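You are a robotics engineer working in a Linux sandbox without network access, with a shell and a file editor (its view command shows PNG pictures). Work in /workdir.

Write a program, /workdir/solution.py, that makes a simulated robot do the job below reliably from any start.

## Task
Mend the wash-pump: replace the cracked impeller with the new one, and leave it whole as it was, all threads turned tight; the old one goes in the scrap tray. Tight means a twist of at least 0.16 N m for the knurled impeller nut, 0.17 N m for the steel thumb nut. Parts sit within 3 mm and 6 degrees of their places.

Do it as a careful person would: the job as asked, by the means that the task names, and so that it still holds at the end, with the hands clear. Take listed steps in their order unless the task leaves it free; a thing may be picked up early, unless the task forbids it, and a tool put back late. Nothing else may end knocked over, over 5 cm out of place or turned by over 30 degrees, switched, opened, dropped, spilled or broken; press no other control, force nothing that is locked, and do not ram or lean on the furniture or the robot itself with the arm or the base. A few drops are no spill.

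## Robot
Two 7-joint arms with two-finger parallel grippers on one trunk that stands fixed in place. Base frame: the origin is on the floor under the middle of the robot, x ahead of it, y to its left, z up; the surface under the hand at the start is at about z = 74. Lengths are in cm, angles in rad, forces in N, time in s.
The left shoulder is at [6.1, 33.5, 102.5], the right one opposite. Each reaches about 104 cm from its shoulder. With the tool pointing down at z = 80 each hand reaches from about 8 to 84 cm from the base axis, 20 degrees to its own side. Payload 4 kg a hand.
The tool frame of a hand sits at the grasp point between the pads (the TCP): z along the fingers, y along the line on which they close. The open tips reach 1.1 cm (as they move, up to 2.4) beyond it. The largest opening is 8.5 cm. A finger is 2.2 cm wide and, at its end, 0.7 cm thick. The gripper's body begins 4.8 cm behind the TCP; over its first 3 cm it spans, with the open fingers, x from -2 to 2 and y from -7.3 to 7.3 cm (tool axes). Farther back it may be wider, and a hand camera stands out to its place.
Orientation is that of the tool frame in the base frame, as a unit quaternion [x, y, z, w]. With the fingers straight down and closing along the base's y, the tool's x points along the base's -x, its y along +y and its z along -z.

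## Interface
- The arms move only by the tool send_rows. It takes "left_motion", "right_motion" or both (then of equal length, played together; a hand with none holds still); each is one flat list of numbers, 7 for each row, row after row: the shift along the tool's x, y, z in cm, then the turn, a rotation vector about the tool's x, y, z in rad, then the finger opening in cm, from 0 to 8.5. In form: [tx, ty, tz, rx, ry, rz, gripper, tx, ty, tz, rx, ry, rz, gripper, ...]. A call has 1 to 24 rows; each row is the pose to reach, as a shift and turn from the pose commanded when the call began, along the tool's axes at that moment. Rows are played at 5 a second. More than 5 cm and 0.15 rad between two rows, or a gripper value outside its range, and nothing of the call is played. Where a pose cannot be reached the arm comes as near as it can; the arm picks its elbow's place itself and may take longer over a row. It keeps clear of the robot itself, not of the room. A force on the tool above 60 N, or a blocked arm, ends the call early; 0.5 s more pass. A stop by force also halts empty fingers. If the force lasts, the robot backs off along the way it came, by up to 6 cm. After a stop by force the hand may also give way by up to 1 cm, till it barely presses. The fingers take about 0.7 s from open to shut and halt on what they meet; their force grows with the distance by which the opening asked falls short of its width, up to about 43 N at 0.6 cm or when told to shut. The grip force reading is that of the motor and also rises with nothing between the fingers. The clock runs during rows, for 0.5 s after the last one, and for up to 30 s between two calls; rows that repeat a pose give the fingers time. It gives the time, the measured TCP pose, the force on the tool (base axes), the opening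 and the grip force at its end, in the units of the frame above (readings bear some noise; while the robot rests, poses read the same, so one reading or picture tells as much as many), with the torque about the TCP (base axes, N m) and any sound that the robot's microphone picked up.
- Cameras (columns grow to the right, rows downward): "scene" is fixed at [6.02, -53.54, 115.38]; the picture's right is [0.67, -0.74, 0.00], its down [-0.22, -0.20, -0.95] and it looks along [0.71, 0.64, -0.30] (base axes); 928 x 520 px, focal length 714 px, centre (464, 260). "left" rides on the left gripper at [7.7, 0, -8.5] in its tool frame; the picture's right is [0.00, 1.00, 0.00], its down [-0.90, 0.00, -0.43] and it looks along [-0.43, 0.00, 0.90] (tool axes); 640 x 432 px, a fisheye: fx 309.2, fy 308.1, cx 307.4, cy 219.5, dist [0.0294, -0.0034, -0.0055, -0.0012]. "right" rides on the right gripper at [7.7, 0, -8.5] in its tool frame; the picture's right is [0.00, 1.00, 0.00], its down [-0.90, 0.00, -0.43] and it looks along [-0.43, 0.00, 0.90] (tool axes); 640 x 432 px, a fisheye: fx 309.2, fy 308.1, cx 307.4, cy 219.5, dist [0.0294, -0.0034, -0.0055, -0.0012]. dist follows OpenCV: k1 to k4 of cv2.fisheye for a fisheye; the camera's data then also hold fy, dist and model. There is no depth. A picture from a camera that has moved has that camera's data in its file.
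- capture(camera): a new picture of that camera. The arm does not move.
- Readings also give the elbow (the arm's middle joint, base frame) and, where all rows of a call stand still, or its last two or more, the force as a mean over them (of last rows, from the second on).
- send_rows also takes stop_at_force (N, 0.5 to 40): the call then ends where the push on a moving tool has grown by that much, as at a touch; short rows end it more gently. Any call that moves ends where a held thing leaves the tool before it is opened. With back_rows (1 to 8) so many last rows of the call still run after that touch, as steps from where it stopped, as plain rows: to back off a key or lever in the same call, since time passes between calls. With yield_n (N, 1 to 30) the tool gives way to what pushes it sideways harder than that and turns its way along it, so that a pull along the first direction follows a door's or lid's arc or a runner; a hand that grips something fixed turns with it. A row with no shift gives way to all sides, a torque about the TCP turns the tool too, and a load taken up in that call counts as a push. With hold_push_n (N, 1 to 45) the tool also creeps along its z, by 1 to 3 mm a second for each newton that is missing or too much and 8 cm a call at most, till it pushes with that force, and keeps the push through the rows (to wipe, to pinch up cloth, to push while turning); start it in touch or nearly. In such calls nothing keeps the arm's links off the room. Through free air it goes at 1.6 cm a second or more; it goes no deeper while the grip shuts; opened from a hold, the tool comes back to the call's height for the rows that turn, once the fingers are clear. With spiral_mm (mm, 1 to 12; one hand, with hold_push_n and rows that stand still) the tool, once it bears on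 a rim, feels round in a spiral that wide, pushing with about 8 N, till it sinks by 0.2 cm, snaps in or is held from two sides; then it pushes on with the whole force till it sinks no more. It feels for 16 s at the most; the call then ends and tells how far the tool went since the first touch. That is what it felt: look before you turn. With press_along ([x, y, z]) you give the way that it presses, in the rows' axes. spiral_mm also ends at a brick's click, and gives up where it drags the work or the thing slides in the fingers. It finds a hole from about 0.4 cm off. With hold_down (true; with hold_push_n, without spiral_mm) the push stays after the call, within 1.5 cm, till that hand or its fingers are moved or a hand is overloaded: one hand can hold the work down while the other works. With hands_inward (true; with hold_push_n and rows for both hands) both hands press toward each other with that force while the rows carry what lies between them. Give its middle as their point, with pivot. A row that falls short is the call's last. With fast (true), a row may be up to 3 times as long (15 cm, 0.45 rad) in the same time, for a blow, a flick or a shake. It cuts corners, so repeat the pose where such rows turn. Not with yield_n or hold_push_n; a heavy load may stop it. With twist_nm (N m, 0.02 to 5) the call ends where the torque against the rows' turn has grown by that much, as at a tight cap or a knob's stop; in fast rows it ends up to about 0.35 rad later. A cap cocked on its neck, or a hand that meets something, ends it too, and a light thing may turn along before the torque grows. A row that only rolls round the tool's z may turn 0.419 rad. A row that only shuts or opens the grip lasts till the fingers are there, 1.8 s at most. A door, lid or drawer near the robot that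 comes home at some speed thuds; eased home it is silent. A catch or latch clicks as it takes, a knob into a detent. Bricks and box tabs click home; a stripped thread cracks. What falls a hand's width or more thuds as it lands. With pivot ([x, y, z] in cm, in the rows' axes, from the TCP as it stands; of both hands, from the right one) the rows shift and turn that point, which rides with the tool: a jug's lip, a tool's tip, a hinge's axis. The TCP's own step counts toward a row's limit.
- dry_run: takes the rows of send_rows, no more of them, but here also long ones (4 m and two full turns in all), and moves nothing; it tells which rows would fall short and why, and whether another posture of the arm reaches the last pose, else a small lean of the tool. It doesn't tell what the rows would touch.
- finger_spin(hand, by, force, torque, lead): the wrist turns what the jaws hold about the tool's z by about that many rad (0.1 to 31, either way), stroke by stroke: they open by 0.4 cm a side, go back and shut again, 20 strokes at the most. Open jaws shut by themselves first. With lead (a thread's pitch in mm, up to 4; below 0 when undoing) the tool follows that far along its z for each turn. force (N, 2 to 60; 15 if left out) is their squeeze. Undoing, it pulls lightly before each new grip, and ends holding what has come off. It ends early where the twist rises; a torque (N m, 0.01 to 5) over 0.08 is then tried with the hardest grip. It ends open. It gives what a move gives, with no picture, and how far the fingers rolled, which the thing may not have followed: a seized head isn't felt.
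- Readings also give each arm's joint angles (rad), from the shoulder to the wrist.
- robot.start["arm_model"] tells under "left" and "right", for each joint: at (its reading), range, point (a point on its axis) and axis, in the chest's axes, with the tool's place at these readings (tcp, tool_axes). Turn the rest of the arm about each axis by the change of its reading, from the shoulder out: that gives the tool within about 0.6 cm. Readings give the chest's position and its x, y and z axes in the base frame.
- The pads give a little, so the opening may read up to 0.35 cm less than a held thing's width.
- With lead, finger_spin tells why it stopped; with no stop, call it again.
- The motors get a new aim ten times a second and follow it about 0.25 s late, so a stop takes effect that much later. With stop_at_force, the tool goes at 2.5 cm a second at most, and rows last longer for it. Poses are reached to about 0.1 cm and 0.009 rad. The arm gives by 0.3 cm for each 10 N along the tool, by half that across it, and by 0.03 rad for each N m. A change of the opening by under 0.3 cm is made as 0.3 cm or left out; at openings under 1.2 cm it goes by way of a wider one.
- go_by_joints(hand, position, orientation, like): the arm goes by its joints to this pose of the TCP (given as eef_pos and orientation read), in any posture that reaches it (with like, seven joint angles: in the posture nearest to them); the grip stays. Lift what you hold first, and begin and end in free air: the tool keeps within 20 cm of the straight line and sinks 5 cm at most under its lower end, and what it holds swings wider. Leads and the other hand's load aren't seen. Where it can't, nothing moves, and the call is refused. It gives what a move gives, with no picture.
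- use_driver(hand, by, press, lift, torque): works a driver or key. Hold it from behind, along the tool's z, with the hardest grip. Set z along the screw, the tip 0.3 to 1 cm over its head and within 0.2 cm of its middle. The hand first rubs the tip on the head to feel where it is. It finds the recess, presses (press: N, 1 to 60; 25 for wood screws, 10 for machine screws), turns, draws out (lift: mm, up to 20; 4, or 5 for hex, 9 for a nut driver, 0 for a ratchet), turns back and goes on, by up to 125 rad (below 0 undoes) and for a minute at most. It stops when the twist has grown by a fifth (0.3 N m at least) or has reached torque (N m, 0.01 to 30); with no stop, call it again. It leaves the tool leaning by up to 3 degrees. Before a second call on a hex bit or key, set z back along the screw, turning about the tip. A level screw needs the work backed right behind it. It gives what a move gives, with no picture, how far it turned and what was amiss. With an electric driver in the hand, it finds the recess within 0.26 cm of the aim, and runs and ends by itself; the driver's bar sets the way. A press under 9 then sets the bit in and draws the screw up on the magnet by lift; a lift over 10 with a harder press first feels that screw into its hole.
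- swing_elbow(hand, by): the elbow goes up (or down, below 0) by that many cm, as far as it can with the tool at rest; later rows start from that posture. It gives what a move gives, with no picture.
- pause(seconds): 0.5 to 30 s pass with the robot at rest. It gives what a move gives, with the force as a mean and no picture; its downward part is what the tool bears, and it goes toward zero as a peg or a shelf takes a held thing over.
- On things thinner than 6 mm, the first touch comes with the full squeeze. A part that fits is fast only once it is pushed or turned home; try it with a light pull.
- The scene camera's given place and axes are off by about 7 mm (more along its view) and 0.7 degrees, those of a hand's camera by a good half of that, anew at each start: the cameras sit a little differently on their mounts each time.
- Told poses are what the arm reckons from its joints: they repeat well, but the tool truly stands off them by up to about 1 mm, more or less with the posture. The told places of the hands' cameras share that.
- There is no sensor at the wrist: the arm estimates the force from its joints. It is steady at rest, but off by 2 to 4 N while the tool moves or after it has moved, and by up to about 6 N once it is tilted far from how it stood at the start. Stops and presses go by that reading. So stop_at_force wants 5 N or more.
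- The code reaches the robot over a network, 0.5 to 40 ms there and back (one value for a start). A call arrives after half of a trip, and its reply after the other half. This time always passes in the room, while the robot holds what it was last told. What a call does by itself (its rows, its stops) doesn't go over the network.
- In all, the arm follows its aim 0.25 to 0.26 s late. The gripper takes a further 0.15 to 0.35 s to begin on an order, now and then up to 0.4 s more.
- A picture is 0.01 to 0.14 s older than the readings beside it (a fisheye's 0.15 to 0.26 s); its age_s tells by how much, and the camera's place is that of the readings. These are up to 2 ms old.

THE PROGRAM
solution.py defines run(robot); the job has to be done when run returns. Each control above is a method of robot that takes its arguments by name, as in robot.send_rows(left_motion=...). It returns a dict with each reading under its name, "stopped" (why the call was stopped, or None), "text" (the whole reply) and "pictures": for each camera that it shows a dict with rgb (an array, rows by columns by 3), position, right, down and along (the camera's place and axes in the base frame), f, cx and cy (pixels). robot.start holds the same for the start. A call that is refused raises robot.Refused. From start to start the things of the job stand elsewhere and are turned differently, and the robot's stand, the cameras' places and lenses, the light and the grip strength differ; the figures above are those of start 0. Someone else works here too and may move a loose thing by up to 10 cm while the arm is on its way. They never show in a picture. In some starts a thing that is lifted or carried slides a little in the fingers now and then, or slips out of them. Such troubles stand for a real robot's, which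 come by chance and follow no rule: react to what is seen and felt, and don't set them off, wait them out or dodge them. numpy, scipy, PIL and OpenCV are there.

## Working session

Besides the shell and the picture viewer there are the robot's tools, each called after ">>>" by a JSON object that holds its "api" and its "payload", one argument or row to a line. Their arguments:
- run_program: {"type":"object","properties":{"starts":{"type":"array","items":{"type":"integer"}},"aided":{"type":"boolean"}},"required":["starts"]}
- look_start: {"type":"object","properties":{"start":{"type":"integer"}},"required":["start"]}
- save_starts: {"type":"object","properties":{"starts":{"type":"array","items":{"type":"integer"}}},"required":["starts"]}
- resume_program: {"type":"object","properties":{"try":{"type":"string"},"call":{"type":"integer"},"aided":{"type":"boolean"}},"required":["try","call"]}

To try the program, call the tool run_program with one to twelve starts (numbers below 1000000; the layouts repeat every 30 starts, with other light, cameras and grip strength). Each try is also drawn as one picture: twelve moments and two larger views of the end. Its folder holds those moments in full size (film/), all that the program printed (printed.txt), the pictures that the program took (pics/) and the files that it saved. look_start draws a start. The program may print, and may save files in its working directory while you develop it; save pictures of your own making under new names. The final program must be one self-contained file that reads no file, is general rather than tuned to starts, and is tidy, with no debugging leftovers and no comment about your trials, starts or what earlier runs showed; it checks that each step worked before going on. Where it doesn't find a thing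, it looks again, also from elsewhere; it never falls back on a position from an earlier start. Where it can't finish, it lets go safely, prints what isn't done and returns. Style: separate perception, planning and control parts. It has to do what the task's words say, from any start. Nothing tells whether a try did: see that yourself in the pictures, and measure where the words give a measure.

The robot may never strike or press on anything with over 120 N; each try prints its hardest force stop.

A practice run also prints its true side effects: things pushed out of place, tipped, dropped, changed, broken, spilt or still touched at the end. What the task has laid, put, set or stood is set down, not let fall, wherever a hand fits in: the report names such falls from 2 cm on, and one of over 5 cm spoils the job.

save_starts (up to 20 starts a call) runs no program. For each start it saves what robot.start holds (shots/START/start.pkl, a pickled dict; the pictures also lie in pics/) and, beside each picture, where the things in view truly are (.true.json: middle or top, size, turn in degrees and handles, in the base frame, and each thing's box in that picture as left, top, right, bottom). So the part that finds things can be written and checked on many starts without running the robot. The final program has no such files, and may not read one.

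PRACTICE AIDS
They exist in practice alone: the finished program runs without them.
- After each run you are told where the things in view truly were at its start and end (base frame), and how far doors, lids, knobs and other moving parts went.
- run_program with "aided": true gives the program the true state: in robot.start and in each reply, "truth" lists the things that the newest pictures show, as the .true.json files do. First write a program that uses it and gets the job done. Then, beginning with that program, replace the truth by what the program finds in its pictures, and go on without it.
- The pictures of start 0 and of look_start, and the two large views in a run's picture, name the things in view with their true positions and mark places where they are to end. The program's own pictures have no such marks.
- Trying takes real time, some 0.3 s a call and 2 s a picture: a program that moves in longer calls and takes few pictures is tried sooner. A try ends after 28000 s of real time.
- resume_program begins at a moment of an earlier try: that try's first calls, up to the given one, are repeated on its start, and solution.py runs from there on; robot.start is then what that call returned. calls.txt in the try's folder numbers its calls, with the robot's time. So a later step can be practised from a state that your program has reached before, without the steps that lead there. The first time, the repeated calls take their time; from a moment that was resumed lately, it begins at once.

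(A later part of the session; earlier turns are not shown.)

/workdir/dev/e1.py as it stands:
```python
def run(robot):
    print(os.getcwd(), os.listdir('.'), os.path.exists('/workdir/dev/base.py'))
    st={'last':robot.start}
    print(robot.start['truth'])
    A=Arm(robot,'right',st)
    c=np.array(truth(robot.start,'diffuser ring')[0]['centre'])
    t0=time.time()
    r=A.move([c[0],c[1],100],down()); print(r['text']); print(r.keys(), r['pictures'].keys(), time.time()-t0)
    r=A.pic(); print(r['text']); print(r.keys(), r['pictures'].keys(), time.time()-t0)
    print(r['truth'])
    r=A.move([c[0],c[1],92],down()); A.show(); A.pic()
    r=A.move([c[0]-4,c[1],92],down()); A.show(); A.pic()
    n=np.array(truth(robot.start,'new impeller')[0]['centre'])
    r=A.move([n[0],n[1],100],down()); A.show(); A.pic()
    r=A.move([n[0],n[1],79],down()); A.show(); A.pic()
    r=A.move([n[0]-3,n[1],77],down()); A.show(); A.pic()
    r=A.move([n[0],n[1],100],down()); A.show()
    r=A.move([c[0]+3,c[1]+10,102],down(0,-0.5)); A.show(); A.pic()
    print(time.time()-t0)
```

>>> {"api": "run_program", "payload": {
  "starts": [12,13,14,15,16,17,18,19,20,21,22,23],
  "aided": true
}}

```text
start 12: the program ran to its end; ended at 40 s after 28 calls; force stops 0; side effects: none; picture: runs/011_start12/film.png
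truly, at the start (base frame, cm): wash pump motor middle [70.6, -34.5, 80.0], turned -71.0 degrees; new impeller middle [61.5, -41.2, 74.9], turned -86.0 degrees; diffuser ring middle [70.6, -34.5, 82.6], turned -71.0 degrees; pump cover middle [70.8, -34.4, 86.2], turned -71.0 degrees; steel thumb nut middle [76.1, -32.6, 84.9], turned -71.0 degrees; steel thumb nut middle [66.2, -30.7, 84.9], turned -71.0 degrees; steel thumb nut middle [69.5, -40.2, 84.9], turned -71.0 degrees; scrap top [73.0, -4.6, 74.4], turned 12.0 degrees
truly, at the end (base frame, cm): wash pump motor middle [70.6, -34.5, 80.0], turned -71.0 degrees; new impeller middle [61.5, -41.2, 74.9], turned -86.0 degrees; diffuser ring middle [70.6, -34.5, 82.6], turned -71.0 degrees; pump cover middle [70.8, -34.4, 86.2], turned -71.0 degrees; knurled impeller nut middle [70.6, -34.5, 85.1], turned -71.0 degrees; steel thumb nut middle [76.1, -32.6, 84.9], turned -71.0 degrees; steel thumb nut middle [66.2, -30.7, 84.9], turned -71.0 degrees; steel thumb nut middle [69.5, -40.2, 84.9], turned -71.0 degrees; scrap top [73.0, -4.6, 74.4], turned 12.0 degrees; wash pump leaflet middle [98.4, -29.7, 87.3], turned -92.0 degrees; scrap tray middle [73.0, -4.6, 75.4], turned 12.0 degrees

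start 13: the program ran to its end; ended at 30 s after 26 calls; force stops 0; side effects: none; picture: runs/011_start13/film.png
truly, at the start (base frame, cm): wash pump motor middle [71.0, -10.9, 80.0], turned -98.0 degrees; new impeller middle [69.6, -22.9, 74.9], turned -67.0 degrees; diffuser ring middle [71.0, -10.9, 82.6], turned -98.0 degrees; pump cover middle [71.2, -11.0, 86.2], turned -98.0 degrees; steel thumb nut middle [76.7, -11.8, 84.9], turned -98.0 degrees; steel thumb nut middle [68.8, -5.6, 84.9], turned -98.0 degrees; steel thumb nut middle [67.4, -15.5, 84.9], turned -98.0 degrees; scrap top [70.1, 17.3, 74.4], turned -123.0 degrees; scrap tray middle [70.1, 17.3, 75.4], turned -123.0 degrees
truly, at the end (base frame, cm): wash pump motor middle [71.0, -10.9, 80.0], turned -98.0 degrees; new impeller middle [69.6, -22.9, 74.9], turned -67.0 degrees; diffuser ring middle [71.0, -10.9, 82.6], turned -98.0 degrees; pump cover middle [71.2, -11.0, 86.2], turned -98.0 degrees; knurled impeller nut middle [71.0, -10.9, 85.1], turned -98.0 degrees; steel thumb nut middle [76.7, -11.8, 84.9], turned -98.0 degrees; steel thumb nut middle [68.8, -5.6, 84.9], turned -98.0 degrees; steel thumb nut middle [67.4, -15.5, 84.9], turned -98.0 degrees; scrap top [70.1, 17.3, 74.4], turned -123.0 degrees; wash pump leaflet middle [98.7, -19.1, 87.3], turned -91.0 degrees

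start 14: the program ran to its end; ended at 29 s after 26 calls; force stops 0; side effects: none; picture: runs/011_start14/film.png
truly, at the start (base frame, cm): wash pump motor middle [66.6, -6.2, 80.0], turned -86.0 degrees; new impeller middle [72.7, -20.2, 74.9], turned -80.0 degrees; diffuser ring middle [66.6, -6.2, 82.6], turned -86.0 degrees; pump cover middle [66.8, -6.2, 86.2], turned -86.0 degrees; knurled impeller nut middle [66.6, -6.2, 85.1], turned -86.0 degrees; steel thumb nut middle [72.3, -5.9, 84.9], turned -86.0 degrees; steel thumb nut middle [63.3, -1.4, 84.9], turned -86.0 degrees; steel thumb nut middle [64.0, -11.4, 84.9], turned -86.0 degrees; scrap top [68.7, 12.0, 74.4], turned -109.0 degrees; scrap tray middle [68.7, 12.0, 75.4], turned -109.0 degrees
truly, at the end (base frame, cm): wash pump motor middle [66.6, -6.2, 80.0], turned -86.0 degrees; new impeller middle [72.7, -20.2, 74.9], turned -80.0 degrees; diffuser ring middle [66.6, -6.2, 82.6], turned -86.0 degrees; pump cover middle [66.8, -6.2, 86.2], turned -86.0 degrees; knurled impeller nut middle [66.6, -6.2, 85.1], turned -86.0 degrees; steel thumb nut middle [72.3, -5.9, 84.9], turned -86.0 degrees; steel thumb nut middle [63.3, -1.4, 84.9], turned -86.0 degrees; steel thumb nut middle [64.0, -11.4, 84.9], turned -86.0 degrees; scrap top [68.7, 12.0, 74.4], turned -109.0 degrees; wash pump leaflet middle [94.6, -5.0, 87.3], turned -96.0 degrees; scrap tray middle [68.7, 12.0, 75.4], turned -109.0 degrees

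start 15: the program ran to its end; ended at 30 s after 26 calls; force stops 0; side effects: none; picture: runs/011_start15/film.png
truly, at the start (base frame, cm): wash pump motor middle [67.6, -14.7, 80.0], turned -124.0 degrees; new impeller middle [60.1, -41.0, 74.9], turned -112.0 degrees; diffuser ring middle [67.6, -14.7, 82.6], turned -124.0 degrees; pump cover middle [67.8, -14.9, 86.2], turned -124.0 degrees; steel thumb nut middle [72.4, -18.0, 84.9], turned -124.0 degrees; steel thumb nut middle [68.0, -8.9, 84.9], turned -124.0 degrees; steel thumb nut middle [62.4, -17.3, 84.9], turned -124.0 degrees; scrap top [69.5, 4.3, 74.4], turned -83.0 degrees; scrap tray middle [69.5, 4.3, 75.4], turned -83.0 degrees
truly, at the end (base frame, cm): wash pump motor middle [67.6, -14.7, 80.0], turned -124.0 degrees; new impeller middle [60.1, -41.0, 74.9], turned -112.0 degrees; diffuser ring middle [67.6, -14.7, 82.6], turned -124.0 degrees; pump cover middle [67.8, -14.9, 86.2], turned -124.0 degrees; steel thumb nut middle [72.4, -18.0, 84.9], turned -124.0 degrees; steel thumb nut middle [68.0, -8.9, 84.9], turned -124.0 degrees; steel thumb nut middle [62.4, -17.3, 84.9], turned -124.0 degrees; scrap top [69.5, 4.3, 74.4], turned -83.0 degrees; wash pump leaflet middle [92.5, -30.5, 87.3], turned -93.0 degrees

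start 16: the program ran to its end; ended at 39 s after 28 calls; force stops 0; side effects: none; picture: runs/011_start16/film.png
truly, at the start (base frame, cm): wash pump motor middle [74.4, -24.0, 80.0], turned -26.0 degrees; new impeller middle [82.2, -36.2, 74.9], turned -80.0 degrees; diffuser ring middle [74.4, -24.0, 82.6], turned -26.0 degrees; pump cover middle [74.5, -23.8, 86.2], turned -26.0 degrees; knurled impeller nut middle [74.4, -24.0, 85.1], turned -26.0 degrees; steel thumb nut middle [77.0, -18.8, 84.9], turned -26.0 degrees; steel thumb nut middle [68.6, -24.4, 84.9], turned -26.0 degrees; steel thumb nut middle [77.6, -28.9, 84.9], turned -26.0 degrees; scrap top [65.2, -3.4, 74.4], turned -72.0 degrees; scrap tray middle [65.2, -3.4, 75.4], turned -72.0 degrees
truly, at the end (base frame, cm): wash pump motor middle [74.4, -24.0, 80.0], turned -26.0 degrees; new impeller middle [82.2, -36.2, 74.9], turned -80.0 degrees; diffuser ring middle [74.4, -24.0, 82.6], turned -26.0 degrees; pump cover middle [74.5, -23.8, 86.2], turned -26.0 degrees; knurled impeller nut middle [74.4, -24.0, 85.1], turned -26.0 degrees; steel thumb nut middle [77.0, -18.8, 84.9], turned -26.0 degrees; steel thumb nut middle [68.6, -24.4, 84.9], turned -26.0 degrees; steel thumb nut middle [77.6, -28.9, 84.9], turned -26.0 degrees; scrap top [65.2, -3.4, 74.4], turned -72.0 degrees; wash pump leaflet middle [96.2, -30.1, 87.3], turned -90.0 degrees; scrap tray middle [65.2, -3.4, 75.4], turned -72.0 degrees

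start 17: the program ran to its end; ended at 27 s after 26 calls; force stops 0; side effects: none; picture: runs/011_start17/film.png
truly, at the start (base frame, cm): wash pump motor middle [65.4, -9.0, 80.0], turned -106.0 degrees; new impeller middle [54.7, -36.7, 74.9], turned -101.0 degrees; diffuser ring middle [65.4, -9.0, 82.6], turned -106.0 degrees; pump cover middle [65.7, -9.0, 86.2], turned -106.0 degrees; steel thumb nut middle [71.0, -10.6, 84.9], turned -106.0 degrees; steel thumb nut middle [64.1, -3.3, 84.9], turned -106.0 degrees; steel thumb nut middle [61.2, -12.9, 84.9], turned -106.0 degrees; scrap top [64.3, 12.0, 74.4], turned -118.0 degrees; scrap tray middle [64.3, 12.0, 75.4], turned -118.0 degrees
truly, at the end (base frame, cm): wash pump motor middle [65.4, -9.0, 80.0], turned -106.0 degrees; new impeller middle [54.7, -36.7, 74.9], turned -101.0 degrees; diffuser ring middle [65.4, -9.0, 82.6], turned -106.0 degrees; pump cover middle [65.7, -9.0, 86.2], turned -106.0 degrees; steel thumb nut middle [71.0, -10.6, 84.9], turned -106.0 degrees; steel thumb nut middle [64.1, -3.3, 84.9], turned -106.0 degrees; steel thumb nut middle [61.2, -12.9, 84.9], turned -106.0 degrees; scrap top [64.3, 12.0, 74.4], turned -118.0 degrees; wash pump leaflet middle [96.5, -27.1, 87.3], turned -90.0 degrees; scrap tray middle [64.3, 12.0, 75.4], turned -118.0 degrees

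start 18: the program ran to its end; ended at 32 s after 24 calls; force stops 0; side effects: none; picture: runs/011_start18/film.png
truly, at the start (base frame, cm): wash pump motor middle [66.6, -28.1, 80.9], turned -62.0 degrees; diffuser ring middle [66.5, -27.8, 83.5], turned -62.0 degrees; pump cover middle [66.5, -27.3, 87.0], turned -62.0 degrees; steel thumb nut middle [71.5, -24.8, 85.7], turned -62.0 degrees; steel thumb nut middle [61.4, -24.5, 85.1], turned -62.0 degrees; steel thumb nut middle [66.1, -33.3, 86.4], turned -62.0 degrees; scrap top [67.2, -1.6, 74.4], turned 106.0 degrees; scrap tray middle [67.2, -1.6, 75.4], turned 106.0 degrees
truly, at the end (base frame, cm): wash pump motor middle [66.6, -28.1, 80.9], turned -62.0 degrees; diffuser ring middle [66.5, -27.8, 83.5], turned -62.0 degrees; pump cover middle [66.5, -27.3, 87.0], turned -62.0 degrees; knurled impeller nut middle [66.3, -27.5, 86.0], turned -62.0 degrees; steel thumb nut middle [71.5, -24.8, 85.7], turned -62.0 degrees; steel thumb nut middle [61.4, -24.5, 85.1], turned -62.0 degrees; steel thumb nut middle [66.1, -33.3, 86.4], turned -62.0 degrees; scrap top [67.2, -1.6, 74.4], turned 106.0 degrees; wash pump leaflet middle [93.2, -21.9, 87.3], turned -80.0 degrees; scrap tray middle [67.2, -1.6, 75.4], turned 106.0 degrees

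start 19: the program ran to its end; ended at 38 s after 28 calls; force stops 0; side effects: none; picture: runs/011_start19/film.png
truly, at the start (base frame, cm): wash pump motor middle [75.3, -24.7, 80.7], turned -116.0 degrees; new impeller middle [71.5, -30.8, 74.9], turned -97.0 degrees; diffuser ring middle [75.4, -24.4, 83.3], turned -116.0 degrees; pump cover middle [75.8, -24.2, 86.9], turned -116.0 degrees; steel thumb nut middle [80.7, -26.8, 85.6], turned -116.0 degrees; steel thumb nut middle [75.1, -18.5, 85.0], turned -116.0 degrees; steel thumb nut middle [70.7, -27.5, 86.1], turned -116.0 degrees; scrap top [71.9, 10.2, 74.4], turned -82.0 degrees; scrap tray middle [71.9, 10.2, 75.4], turned -82.0 degrees
truly, at the end (base frame, cm): wash pump motor middle [75.3, -24.7, 80.7], turned -116.0 degrees; new impeller middle [71.5, -30.8, 74.9], turned -97.0 degrees; diffuser ring middle [75.4, -24.4, 83.3], turned -116.0 degrees; pump cover middle [75.8, -24.2, 86.9], turned -116.0 degrees; knurled impeller nut middle [75.5, -24.2, 85.8], turned -116.0 degrees; steel thumb nut middle [80.7, -26.8, 85.6], turned -116.0 degrees; steel thumb nut middle [75.1, -18.5, 85.0], turned -116.0 degrees; steel thumb nut middle [70.7, -27.5, 86.1], turned -116.0 degrees; scrap top [71.9, 10.2, 74.4], turned -82.0 degrees; wash pump leaflet middle [98.0, -20.4, 87.3], turned -90.0 degrees

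start 20: the program ran to its end; ended at 43 s after 28 calls; force stops 0; side effects: none; picture: runs/011_start20/film.png
truly, at the start (base frame, cm): wash pump motor middle [70.0, -42.3, 80.9], turned -58.0 degrees; new impeller middle [67.5, -46.5, 74.9], turned -76.0 degrees; diffuser ring middle [70.4, -42.1, 83.4], turned -58.0 degrees; pump cover middle [71.1, -41.7, 87.0], turned -58.0 degrees; steel thumb nut middle [75.6, -38.9, 84.8], turned -58.0 degrees; steel thumb nut middle [65.6, -39.2, 86.2], turned -58.0 degrees; steel thumb nut middle [70.9, -47.7, 86.2], turned -58.0 degrees; scrap top [68.5, -5.4, 74.4], turned 50.0 degrees; scrap tray middle [68.5, -5.4, 75.4], turned 50.0 degrees
truly, at the end (base frame, cm): wash pump motor middle [70.0, -42.3, 80.9], turned -58.0 degrees; diffuser ring middle [70.4, -42.1, 83.4], turned -58.0 degrees; pump cover middle [71.1, -41.7, 87.0], turned -58.0 degrees; knurled impeller nut middle [70.7, -41.9, 86.0], turned -58.0 degrees; steel thumb nut middle [75.6, -38.9, 84.8], turned -58.0 degrees; steel thumb nut middle [65.6, -39.2, 86.2], turned -58.0 degrees; steel thumb nut middle [70.9, -47.7, 86.2], turned -58.0 degrees; scrap top [68.5, -5.4, 74.4], turned 50.0 degrees; wash pump leaflet middle [93.6, -19.7, 87.3], turned -83.0 degrees

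start 21: the program ran to its end; ended at 28 s after 26 calls; force stops 0; side effects: none; picture: runs/011_start21/film.png
truly, at the start (base frame, cm): wash pump motor middle [64.0, -3.5, 80.0], turned -48.0 degrees; new impeller middle [67.4, -26.7, 74.9], turned -97.0 degrees; diffuser ring middle [64.0, -3.5, 82.6], turned -48.0 degrees; pump cover middle [64.1, -3.3, 86.2], turned -48.0 degrees; steel thumb nut middle [68.2, 0.4, 84.9], turned -48.0 degrees; steel thumb nut middle [58.4, -1.7, 84.9], turned -48.0 degrees; steel thumb nut middle [65.2, -9.1, 84.9], turned -48.0 degrees; scrap top [62.4, 27.5, 74.4], turned -53.0 degrees; scrap tray middle [62.4, 27.5, 75.4], turned -53.0 degrees
truly, at the end (base frame, cm): wash pump motor middle [64.0, -3.5, 80.0], turned -48.0 degrees; new impeller middle [67.4, -26.7, 74.9], turned -97.0 degrees; diffuser ring middle [64.0, -3.5, 82.6], turned -48.0 degrees; pump cover middle [64.1, -3.3, 86.2], turned -48.0 degrees; steel thumb nut middle [68.2, 0.4, 84.9], turned -48.0 degrees; steel thumb nut middle [58.4, -1.7, 84.9], turned -48.0 degrees; steel thumb nut middle [65.2, -9.1, 84.9], turned -48.0 degrees; scrap top [62.4, 27.5, 74.4], turned -53.0 degrees; wash pump leaflet middle [92.3, -18.2, 87.3], turned -93.0 degrees; scrap tray middle [62.4, 27.5, 75.4], turned -53.0 degrees

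start 22: the program ran to its end; ended at 32 s after 26 calls; force stops 0; side effects: none; picture: runs/011_start22/film.png
truly, at the start (base frame, cm): wash pump motor middle [64.7, -24.3, 80.3], turned -124.0 degrees; new impeller middle [61.3, -32.8, 74.9], turned -93.0 degrees; diffuser ring middle [64.8, -24.2, 82.9], turned -124.0 degrees; pump cover middle [65.1, -24.2, 86.5], turned -124.0 degrees; steel thumb nut middle [69.7, -27.3, 85.2], turned -124.0 degrees; steel thumb nut middle [65.2, -18.3, 85.0], turned -124.0 degrees; steel thumb nut middle [59.7, -26.7, 85.5], turned -124.0 degrees; scrap top [69.2, 2.6, 74.4], turned -32.0 degrees; scrap tray middle [69.2, 2.6, 75.4], turned -32.0 degrees
truly, at the end (base frame, cm): wash pump motor middle [64.7, -24.3, 80.3], turned -124.0 degrees; new impeller middle [61.3, -32.8, 74.9], turned -93.0 degrees; diffuser ring middle [64.8, -24.2, 82.9], turned -124.0 degrees; pump cover middle [65.1, -24.2, 86.5], turned -124.0 degrees; knurled impeller nut middle [64.9, -24.1, 85.5], turned -124.0 degrees; steel thumb nut middle [69.7, -27.3, 85.2], turned -124.0 degrees; steel thumb nut middle [65.2, -18.3, 85.0], turned -124.0 degrees; steel thumb nut middle [59.7, -26.7, 85.5], turned -124.0 degrees; scrap top [69.2, 2.6, 74.4], turned -32.0 degrees; wash pump leaflet middle [96.1, -21.2, 87.3], turned -88.0 degrees; scrap tray middle [69.2, 2.6, 75.4], turned -32.0 degrees

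start 23: the program ran to its end; ended at 29 s after 26 calls; force stops 0; side effects: none; picture: runs/011_start23/film.png
truly, at the start (base frame, cm): wash pump motor middle [68.4, -4.4, 80.0], turned -75.0 degrees; new impeller middle [73.3, -29.6, 74.9], turned -93.0 degrees; diffuser ring middle [68.4, -4.4, 82.6], turned -75.0 degrees; pump cover middle [68.7, -4.3, 86.2], turned -75.0 degrees; steel thumb nut middle [74.0, -2.9, 84.9], turned -75.0 degrees; steel thumb nut middle [64.3, -0.3, 84.9], turned -75.0 degrees; steel thumb nut middle [66.9, -10.0, 84.9], turned -75.0 degrees; scrap top [77.0, 14.9, 74.4], turned -74.0 degrees; scrap tray middle [77.0, 14.9, 75.4], turned -74.0 degrees
truly, at the end (base frame, cm): wash pump motor middle [68.4, -4.4, 80.0], turned -75.0 degrees; new impeller middle [73.3, -29.6, 74.9], turned -93.0 degrees; diffuser ring middle [68.4, -4.4, 82.6], turned -75.0 degrees; pump cover middle [68.7, -4.3, 86.2], turned -75.0 degrees; steel thumb nut middle [74.0, -2.9, 84.9], turned -75.0 degrees; steel thumb nut middle [64.3, -0.3, 84.9], turned -75.0 degrees; steel thumb nut middle [66.9, -10.0, 84.9], turned -75.0 degrees; scrap top [77.0, 14.9, 74.4], turned -74.0 degrees; wash pump leaflet middle [91.5, -18.9, 87.3], turned -86.0 degrees
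```

>>> {"api": "run_program", "payload": {
  "starts": [24,25,26,27,28,29],
  "aided": true
}}

```text
start 24: the program ran to its end; ended at 28 s after 26 calls; force stops 0; side effects: none; picture: runs/012_start24/film.png
truly, at the start (base frame, cm): wash pump motor middle [61.9, -4.5, 80.0], turned -108.0 degrees; new impeller middle [66.2, -21.1, 74.9], turned -101.0 degrees; diffuser ring middle [61.9, -4.5, 82.6], turned -108.0 degrees; pump cover middle [62.2, -4.6, 86.2], turned -108.0 degrees; knurled impeller nut middle [61.9, -4.5, 85.1], turned -108.0 degrees; steel thumb nut middle [67.4, -6.3, 84.9], turned -108.0 degrees; steel thumb nut middle [60.7, 1.2, 84.9], turned -108.0 degrees; steel thumb nut middle [57.6, -8.4, 84.9], turned -108.0 degrees; scrap top [72.9, 16.2, 74.4], turned -57.0 degrees; scrap tray middle [72.9, 16.2, 75.4], turned -57.0 degrees; wash pump leaflet middle [84.7, -23.7, 87.3], turned -93.0 degrees
truly, at the end (base frame, cm): wash pump motor middle [61.9, -4.5, 80.0], turned -108.0 degrees; new impeller middle [66.2, -21.1, 74.9], turned -101.0 degrees; diffuser ring middle [61.9, -4.5, 82.6], turned -108.0 degrees; pump cover middle [62.2, -4.6, 86.2], turned -108.0 degrees; knurled impeller nut middle [61.9, -4.5, 85.1], turned -108.0 degrees; steel thumb nut middle [67.4, -6.3, 84.9], turned -108.0 degrees; steel thumb nut middle [60.7, 1.2, 84.9], turned -108.0 degrees; steel thumb nut middle [57.6, -8.4, 84.9], turned -108.0 degrees; scrap top [72.9, 16.2, 74.4], turned -57.0 degrees; wash pump leaflet middle [84.7, -23.7, 87.3], turned -93.0 degrees; scrap tray middle [72.9, 16.2, 75.4], turned -57.0 degrees

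start 25: the program ran to its end; ended at 26 s after 26 calls; force stops 0; side effects: none; picture: runs/012_start25/film.png
truly, at the start (base frame, cm): wash pump motor middle [69.7, -8.0, 80.0], turned -49.0 degrees; new impeller middle [79.0, -31.4, 74.9], turned -77.0 degrees; diffuser ring middle [69.7, -8.0, 82.6], turned -49.0 degrees; pump cover middle [69.9, -7.9, 86.2], turned -49.0 degrees; steel thumb nut middle [74.1, -4.2, 84.9], turned -49.0 degrees; steel thumb nut middle [64.3, -6.1, 84.9], turned -49.0 degrees; steel thumb nut middle [70.8, -13.7, 84.9], turned -49.0 degrees; scrap top [61.7, 15.8, 74.4], turned -80.0 degrees; scrap tray middle [61.7, 15.8, 75.4], turned -80.0 degrees
truly, at the end (base frame, cm): wash pump motor middle [69.7, -8.0, 80.0], turned -49.0 degrees; new impeller middle [79.0, -31.4, 74.9], turned -77.0 degrees; diffuser ring middle [69.7, -8.0, 82.6], turned -49.0 degrees; pump cover middle [69.9, -7.9, 86.2], turned -49.0 degrees; steel thumb nut middle [74.1, -4.2, 84.9], turned -49.0 degrees; steel thumb nut middle [64.3, -6.1, 84.9], turned -49.0 degrees; steel thumb nut middle [70.8, -13.7, 84.9], turned -49.0 degrees; scrap top [61.7, 15.8, 74.4], turned -80.0 degrees; wash pump leaflet middle [94.3, -21.7, 87.3], turned -90.0 degrees; scrap tray middle [61.7, 15.8, 75.4], turned -80.0 degrees

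start 26: the program ran to its end; ended at 31 s after 26 calls; force stops 0; side effects: none; picture: runs/012_start26/film.png
truly, at the start (base frame, cm): wash pump motor middle [71.7, -21.1, 80.0], turned -75.0 degrees; new impeller middle [78.1, -33.4, 74.9], turned -91.0 degrees; diffuser ring middle [71.7, -21.1, 82.6], turned -75.0 degrees; pump cover middle [71.9, -21.1, 86.2], turned -75.0 degrees; steel thumb nut middle [77.3, -19.6, 84.9], turned -74.0 degrees; steel thumb nut middle [67.5, -17.1, 84.9], turned -74.0 degrees; steel thumb nut middle [70.2, -26.8, 84.9], turned -74.0 degrees; scrap top [70.4, 8.3, 74.4], turned 117.0 degrees; scrap tray middle [70.4, 8.3, 75.4], turned 117.0 degrees
truly, at the end (base frame, cm): wash pump motor middle [71.7, -21.1, 80.0], turned -75.0 degrees; new impeller middle [78.1, -33.4, 74.9], turned -91.0 degrees; diffuser ring middle [71.7, -21.1, 82.6], turned -75.0 degrees; pump cover middle [71.9, -21.1, 86.2], turned -75.0 degrees; knurled impeller nut middle [71.7, -21.1, 85.1], turned -74.0 degrees; steel thumb nut middle [77.3, -19.6, 84.9], turned -74.0 degrees; steel thumb nut middle [67.5, -17.1, 84.9], turned -74.0 degrees; steel thumb nut middle [70.2, -26.8, 84.9], turned -74.0 degrees; scrap top [70.4, 8.3, 74.4], turned 117.0 degrees; wash pump leaflet middle [97.8, -12.8, 87.3], turned -92.0 degrees; striped tea towel middle [90.1, -72.0, 75.1], its own corners [[71.7, -52.8, 75.1], [66.2, -82.3, 75.1], [107.7, -90.5, 75.1], [113.1, -61.0, 75.1]], 100% lying open

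start 27: the program ran to its end; ended at 20 s after 22 calls; force stops 0; side effects: none; picture: runs/012_start27/film.png
truly, at the start (base frame, cm): wash pump motor middle [68.2, -6.7, 81.1], turned -98.0 degrees; diffuser ring middle [68.3, -6.3, 83.7], turned -98.0 degrees; pump cover middle [68.6, -5.7, 87.2], turned -98.0 degrees; knurled impeller nut middle [68.3, -5.8, 86.2], turned -98.0 degrees; steel thumb nut middle [74.1, -6.7, 86.0], turned -98.0 degrees; steel thumb nut middle [66.1, -0.6, 85.1], turned -98.0 degrees; steel thumb nut middle [64.8, -10.4, 86.8], turned -98.0 degrees; scrap top [62.3, 11.6, 74.4], turned 29.0 degrees; scrap tray middle [62.3, 11.6, 75.4], turned 29.0 degrees
truly, at the end (base frame, cm): wash pump motor middle [68.2, -6.7, 81.1], turned -98.0 degrees; diffuser ring middle [68.3, -6.3, 83.7], turned -98.0 degrees; pump cover middle [68.6, -5.7, 87.2], turned -98.0 degrees; knurled impeller nut middle [68.3, -5.8, 86.2], turned -98.0 degrees; steel thumb nut middle [74.1, -6.7, 86.0], turned -98.0 degrees; steel thumb nut middle [66.1, -0.6, 85.1], turned -98.0 degrees; steel thumb nut middle [64.8, -10.4, 86.8], turned -98.0 degrees; scrap top [62.3, 11.6, 74.4], turned 29.0 degrees; scrap tray middle [62.3, 11.6, 75.4], turned 29.0 degrees; wash pump leaflet middle [89.7, 8.2, 87.3], turned -93.0 degrees

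start 28: the program ran to its end; ended at 28 s after 26 calls; force stops 0; side effects: none; picture: runs/012_start28/film.png
truly, at the start (base frame, cm): wash pump motor middle [66.6, -5.2, 80.0], turned -75.0 degrees; new impeller middle [65.3, -28.8, 74.9], turned -81.0 degrees; diffuser ring middle [66.6, -5.2, 82.6], turned -75.0 degrees; pump cover middle [66.8, -5.1, 86.2], turned -75.0 degrees; steel thumb nut middle [72.2, -3.7, 84.9], turned -75.0 degrees; steel thumb nut middle [62.4, -1.1, 84.9], turned -75.0 degrees; steel thumb nut middle [65.1, -10.8, 84.9], turned -75.0 degrees; scrap top [85.6, 13.8, 74.4], turned -83.0 degrees
truly, at the end (base frame, cm): wash pump motor middle [66.6, -5.2, 80.0], turned -75.0 degrees; new impeller middle [65.3, -28.8, 74.9], turned -81.0 degrees; diffuser ring middle [66.6, -5.2, 82.6], turned -75.0 degrees; pump cover middle [66.8, -5.1, 86.2], turned -75.0 degrees; steel thumb nut middle [72.2, -3.7, 84.9], turned -75.0 degrees; steel thumb nut middle [62.4, -1.1, 84.9], turned -75.0 degrees; steel thumb nut middle [65.1, -10.8, 84.9], turned -75.0 degrees; scrap top [85.6, 13.8, 74.4], turned -83.0 degrees; wash pump leaflet middle [88.7, -22.9, 87.3], turned -93.0 degrees

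start 29: the program ran to its end; ended at 21 s after 22 calls; force stops 0; side effects: none; picture: runs/012_start29/film.png
truly, at the start (base frame, cm): wash pump motor middle [67.5, -10.8, 80.9], turned -104.0 degrees; diffuser ring middle [67.1, -10.7, 83.5], turned -104.0 degrees; pump cover middle [66.8, -10.6, 87.1], turned -104.0 degrees; knurled impeller nut middle [66.7, -10.6, 86.0], turned -104.0 degrees; steel thumb nut middle [72.3, -12.0, 86.7], turned -104.0 degrees; steel thumb nut middle [65.2, -5.0, 85.3], turned -104.0 degrees; steel thumb nut middle [62.8, -14.8, 85.3], turned -104.0 degrees; scrap top [71.3, 16.5, 74.4], turned 106.0 degrees; scrap tray middle [71.3, 16.5, 75.4], turned 106.0 degrees
truly, at the end (base frame, cm): wash pump motor middle [67.5, -10.8, 80.9], turned -104.0 degrees; diffuser ring middle [67.1, -10.7, 83.5], turned -104.0 degrees; pump cover middle [66.8, -10.6, 87.1], turned -104.0 degrees; knurled impeller nut middle [66.7, -10.6, 86.0], turned -104.0 degrees; steel thumb nut middle [72.3, -12.0, 86.7], turned -104.0 degrees; steel thumb nut middle [65.2, -5.0, 85.3], turned -104.0 degrees; steel thumb nut middle [62.8, -14.8, 85.3], turned -104.0 degrees; scrap top [71.3, 16.5, 74.4], turned 106.0 degrees; wash pump leaflet middle [93.4, 4.7, 87.3], turned -95.0 degrees; scrap tray middle [71.3, 16.5, 75.4], turned 106.0 degrees
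```

```bash
cd /workdir; cat my/mont.py; ls runs/011_start12/pics | head -40; cat runs/011_start12/pics/008_right.json; mkdir -p data; for d in runs/010_start* runs/011_start* runs/012_start*; do n=${d##*start}; ln -sfn ../$d data/$n; done; python my/mont.py my/a.png 3 1 data/12/pics/0{0[1-9],[1-3]?}_right.png data/12/pics/003_left.png
```

```text
import sys,glob,os
from PIL import Image, ImageDraw
# usage: mont.py out cols scale [crop=l,t,r,b] files...
out,cols,sc=sys.argv[1],int(sys.argv[2]),float(sys.argv[3]); a=sys.argv[4:]; crop=None
if a[0].startswith('crop='): crop=tuple(map(int,a[0][5:].split(','))); a=a[1:]
ims=[]
for f in a:
    im=Image.open(f).convert('RGB')
    if crop: im=im.crop(crop)
    im=im.resize((int(im.width*sc),int(im.height*sc)),Image.LANCZOS)
    ImageDraw.Draw(im).text((3,3),'/'.join(f.split('/')[-3::2]) if 'pics' in f else os.path.basename(f),fill=(255,255,0)); ims.append(im)
w=max(i.width for i in ims);h=max(i.height for i in ims)
W=Image.new('RGB',(w*cols,h*((len(ims)+cols-1)//cols)))
for i,im in enumerate(ims): W.paste(im,((i%cols)*w,(i//cols)*h))
W.save(out)
000_left.json
000_left.png
000_right.json
000_right.png
000_scene.json
000_scene.png
003_left.json
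003_left.png
011_right.json
011_right.png
015_right.json
015_right.png
018_right.json
018_right.png
022_right.json
022_right.png
025_right.json
025_right.png
029_right.json
029_right.png
034_right.json
034_right.pngcat: runs/011_start12/pics/008_right.json: No such file or directory
Traceback (most recent call last):
  File "/workdir/my/mont.py", line 8, in <module>
    im=Image.open(f).convert('RGB')
       ~~~~~~~~~~^^^
FileNotFoundError: [Errno 2] No such file or directory: 'data/12/pics/00[1-9]_right.png'
```

View /workdir/my/a.png

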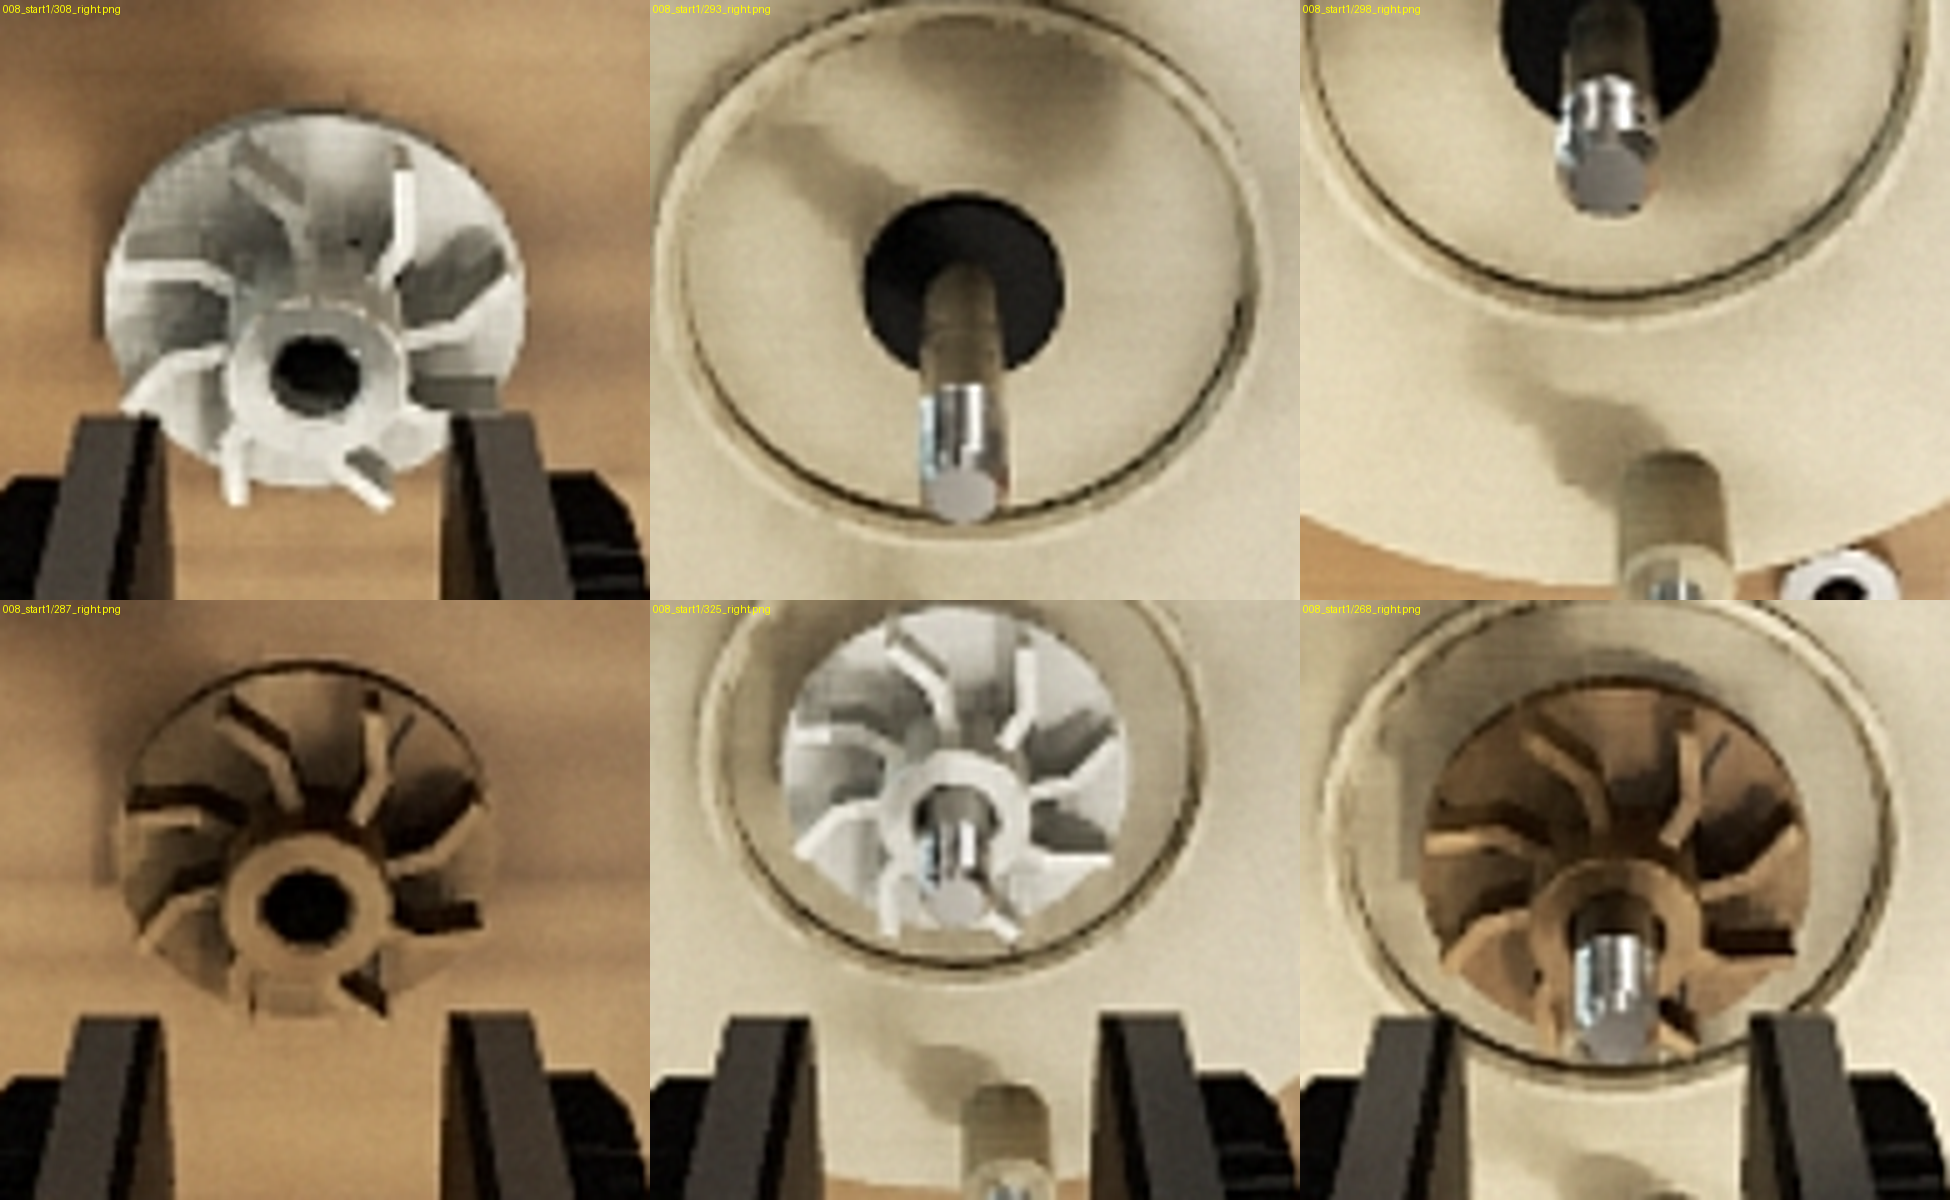

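```bash
cd /workdir; cat data/12/pics/011_right.json; python my/mont.py my/a.png 3 1 data/12/pics/0[1-3]?_right.png data/12/pics/003_left.png data/12/pics/000_right.png
```

```text
{"position": [48.45, -30.88, 114.35], "right": [0.1481, 0.9889, -0.0007], "down": [0.892, -0.1333, 0.4321], "along": [0.4272, -0.0646, -0.9018], "f": 309.2, "cx": 307.4, "cy": 219.5, "fy": 308.1, "dist": [0.0294, -0.0034, -0.0055, -0.0012], "model": "fisheye", "age_s": 0.19}
```

View /workdir/my/a.png

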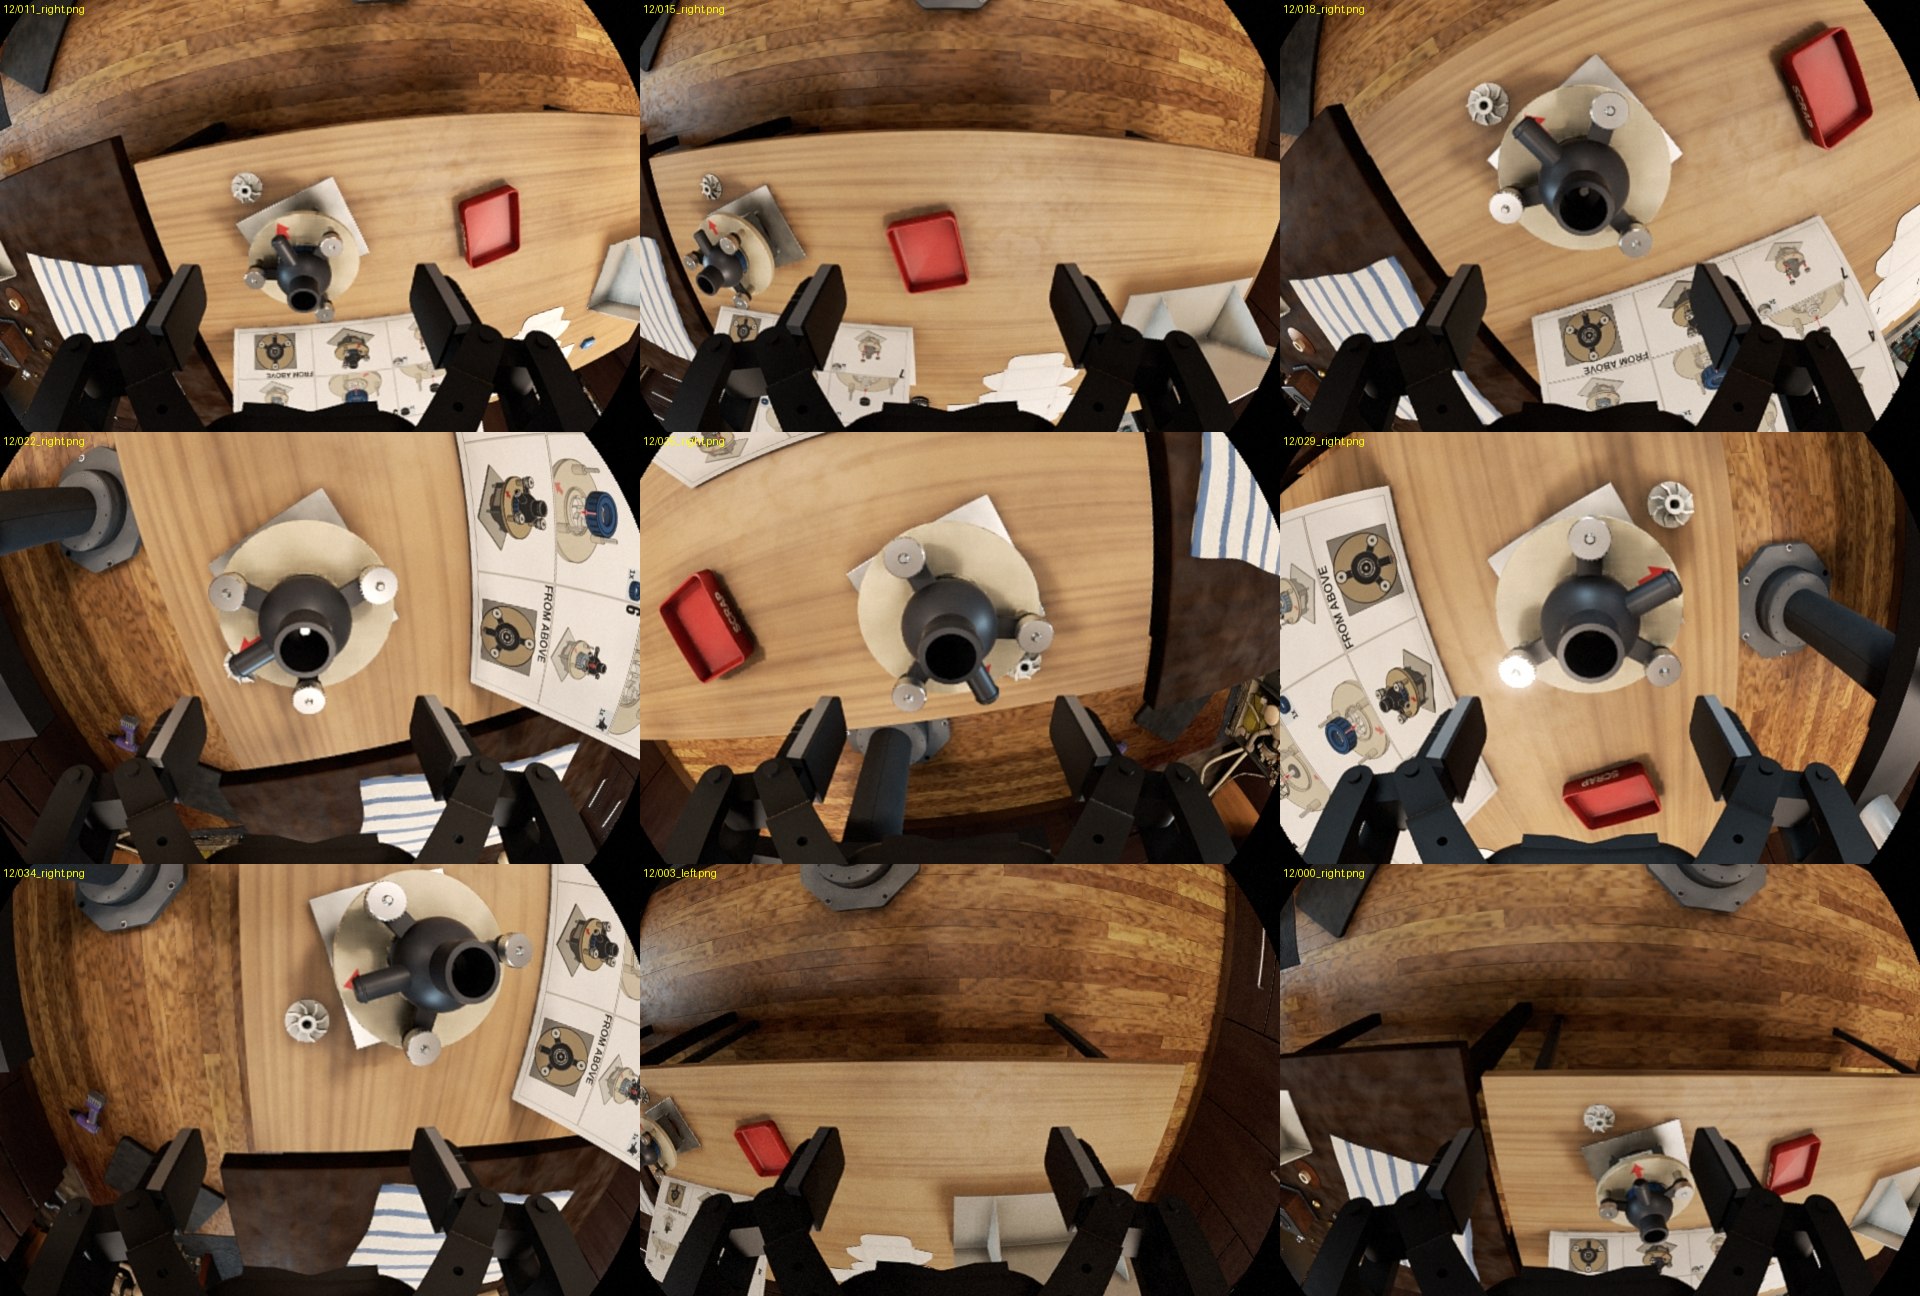

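```bash
mkdir -p /workdir/src && cd /workdir && cat > src/p0_head.py <<'EOF'
import math

import cv2
import numpy as np
from scipy.spatial.transform import Rotation
EOF
cat > dev/data.py <<'EOF'
import json,glob,os,numpy as np
from PIL import Image
def pic(path):
    d=json.load(open(path[:-4]+'.json')); d['rgb']=np.array(Image.open(path).convert('RGB')); d['path']=path; return d
def survey(n):
    log=json.load(open('/workdir/data/%d/log.json'%n)); out={}
    ps=[p for p in sorted(glob.glob('/workdir/data/%d/pics/*.png'%n)) if not os.path.basename(p).startswith('000')]
    for l,p in zip(log,ps):
        d=pic(p); assert np.allclose(d['position'],l['cam'],atol=0.02); d['log']=l; out[l['tag']]=d
    return out
def things(s):
    t={}
    for d in s.values():
        for x in d['log']['truth']: 
            if x['name']=='steel thumb nut': t.setdefault('nuts',{})[tuple(x['centre'])]=1
            else: t[x['name']]=x
    return t
EOF
cat > dev/t_ortho.py <<'EOF'
import sys; sys.path.insert(0,'/workdir/dev')
from data import *
import cv2
def proj(d,P):
    R=np.array([d['right'],d['down'],d['along']]); c=(P-np.array(d['position']))@R.T
    r=np.hypot(c[...,0],c[...,1])+1e-9; th=np.arctan2(r,c[...,2]); k=d['dist']; t2=th*th
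    s=th*(1+t2*(k[0]+t2*(k[1]+t2*(k[2]+t2*k[3]))))/r
    return d['f']*s*c[...,0]+d['cx'],d['fy']*s*c[...,1]+d['cy']
xs=np.arange(100,35,-0.3); ys=np.arange(40,-70,-0.3)
X,Y=np.meshgrid(xs,ys,indexing='ij'); P=np.stack([X,Y,X*0+74],-1)
ims=[]
for n in range(30):
    s=survey(n); o=[]
    for t in ('s1','s2'):
        u,v=proj(s[t],P); o.append(cv2.remap(s[t]['rgb'],u.astype('f4'),v.astype('f4'),cv2.INTER_LINEAR))
    im=np.where((Y<-17)[...,None],o[0],o[1]).copy(); cv2.putText(im,str(n),(3,15),0,0.5,(255,255,0)); ims.append(im)
Image.fromarray(np.vstack([np.hstack(ims[i:i+5]) for i in range(0,30,5)])).save('/workdir/my/a.png')
EOF
python dev/t_ortho.py
```

```text
(no output)
```

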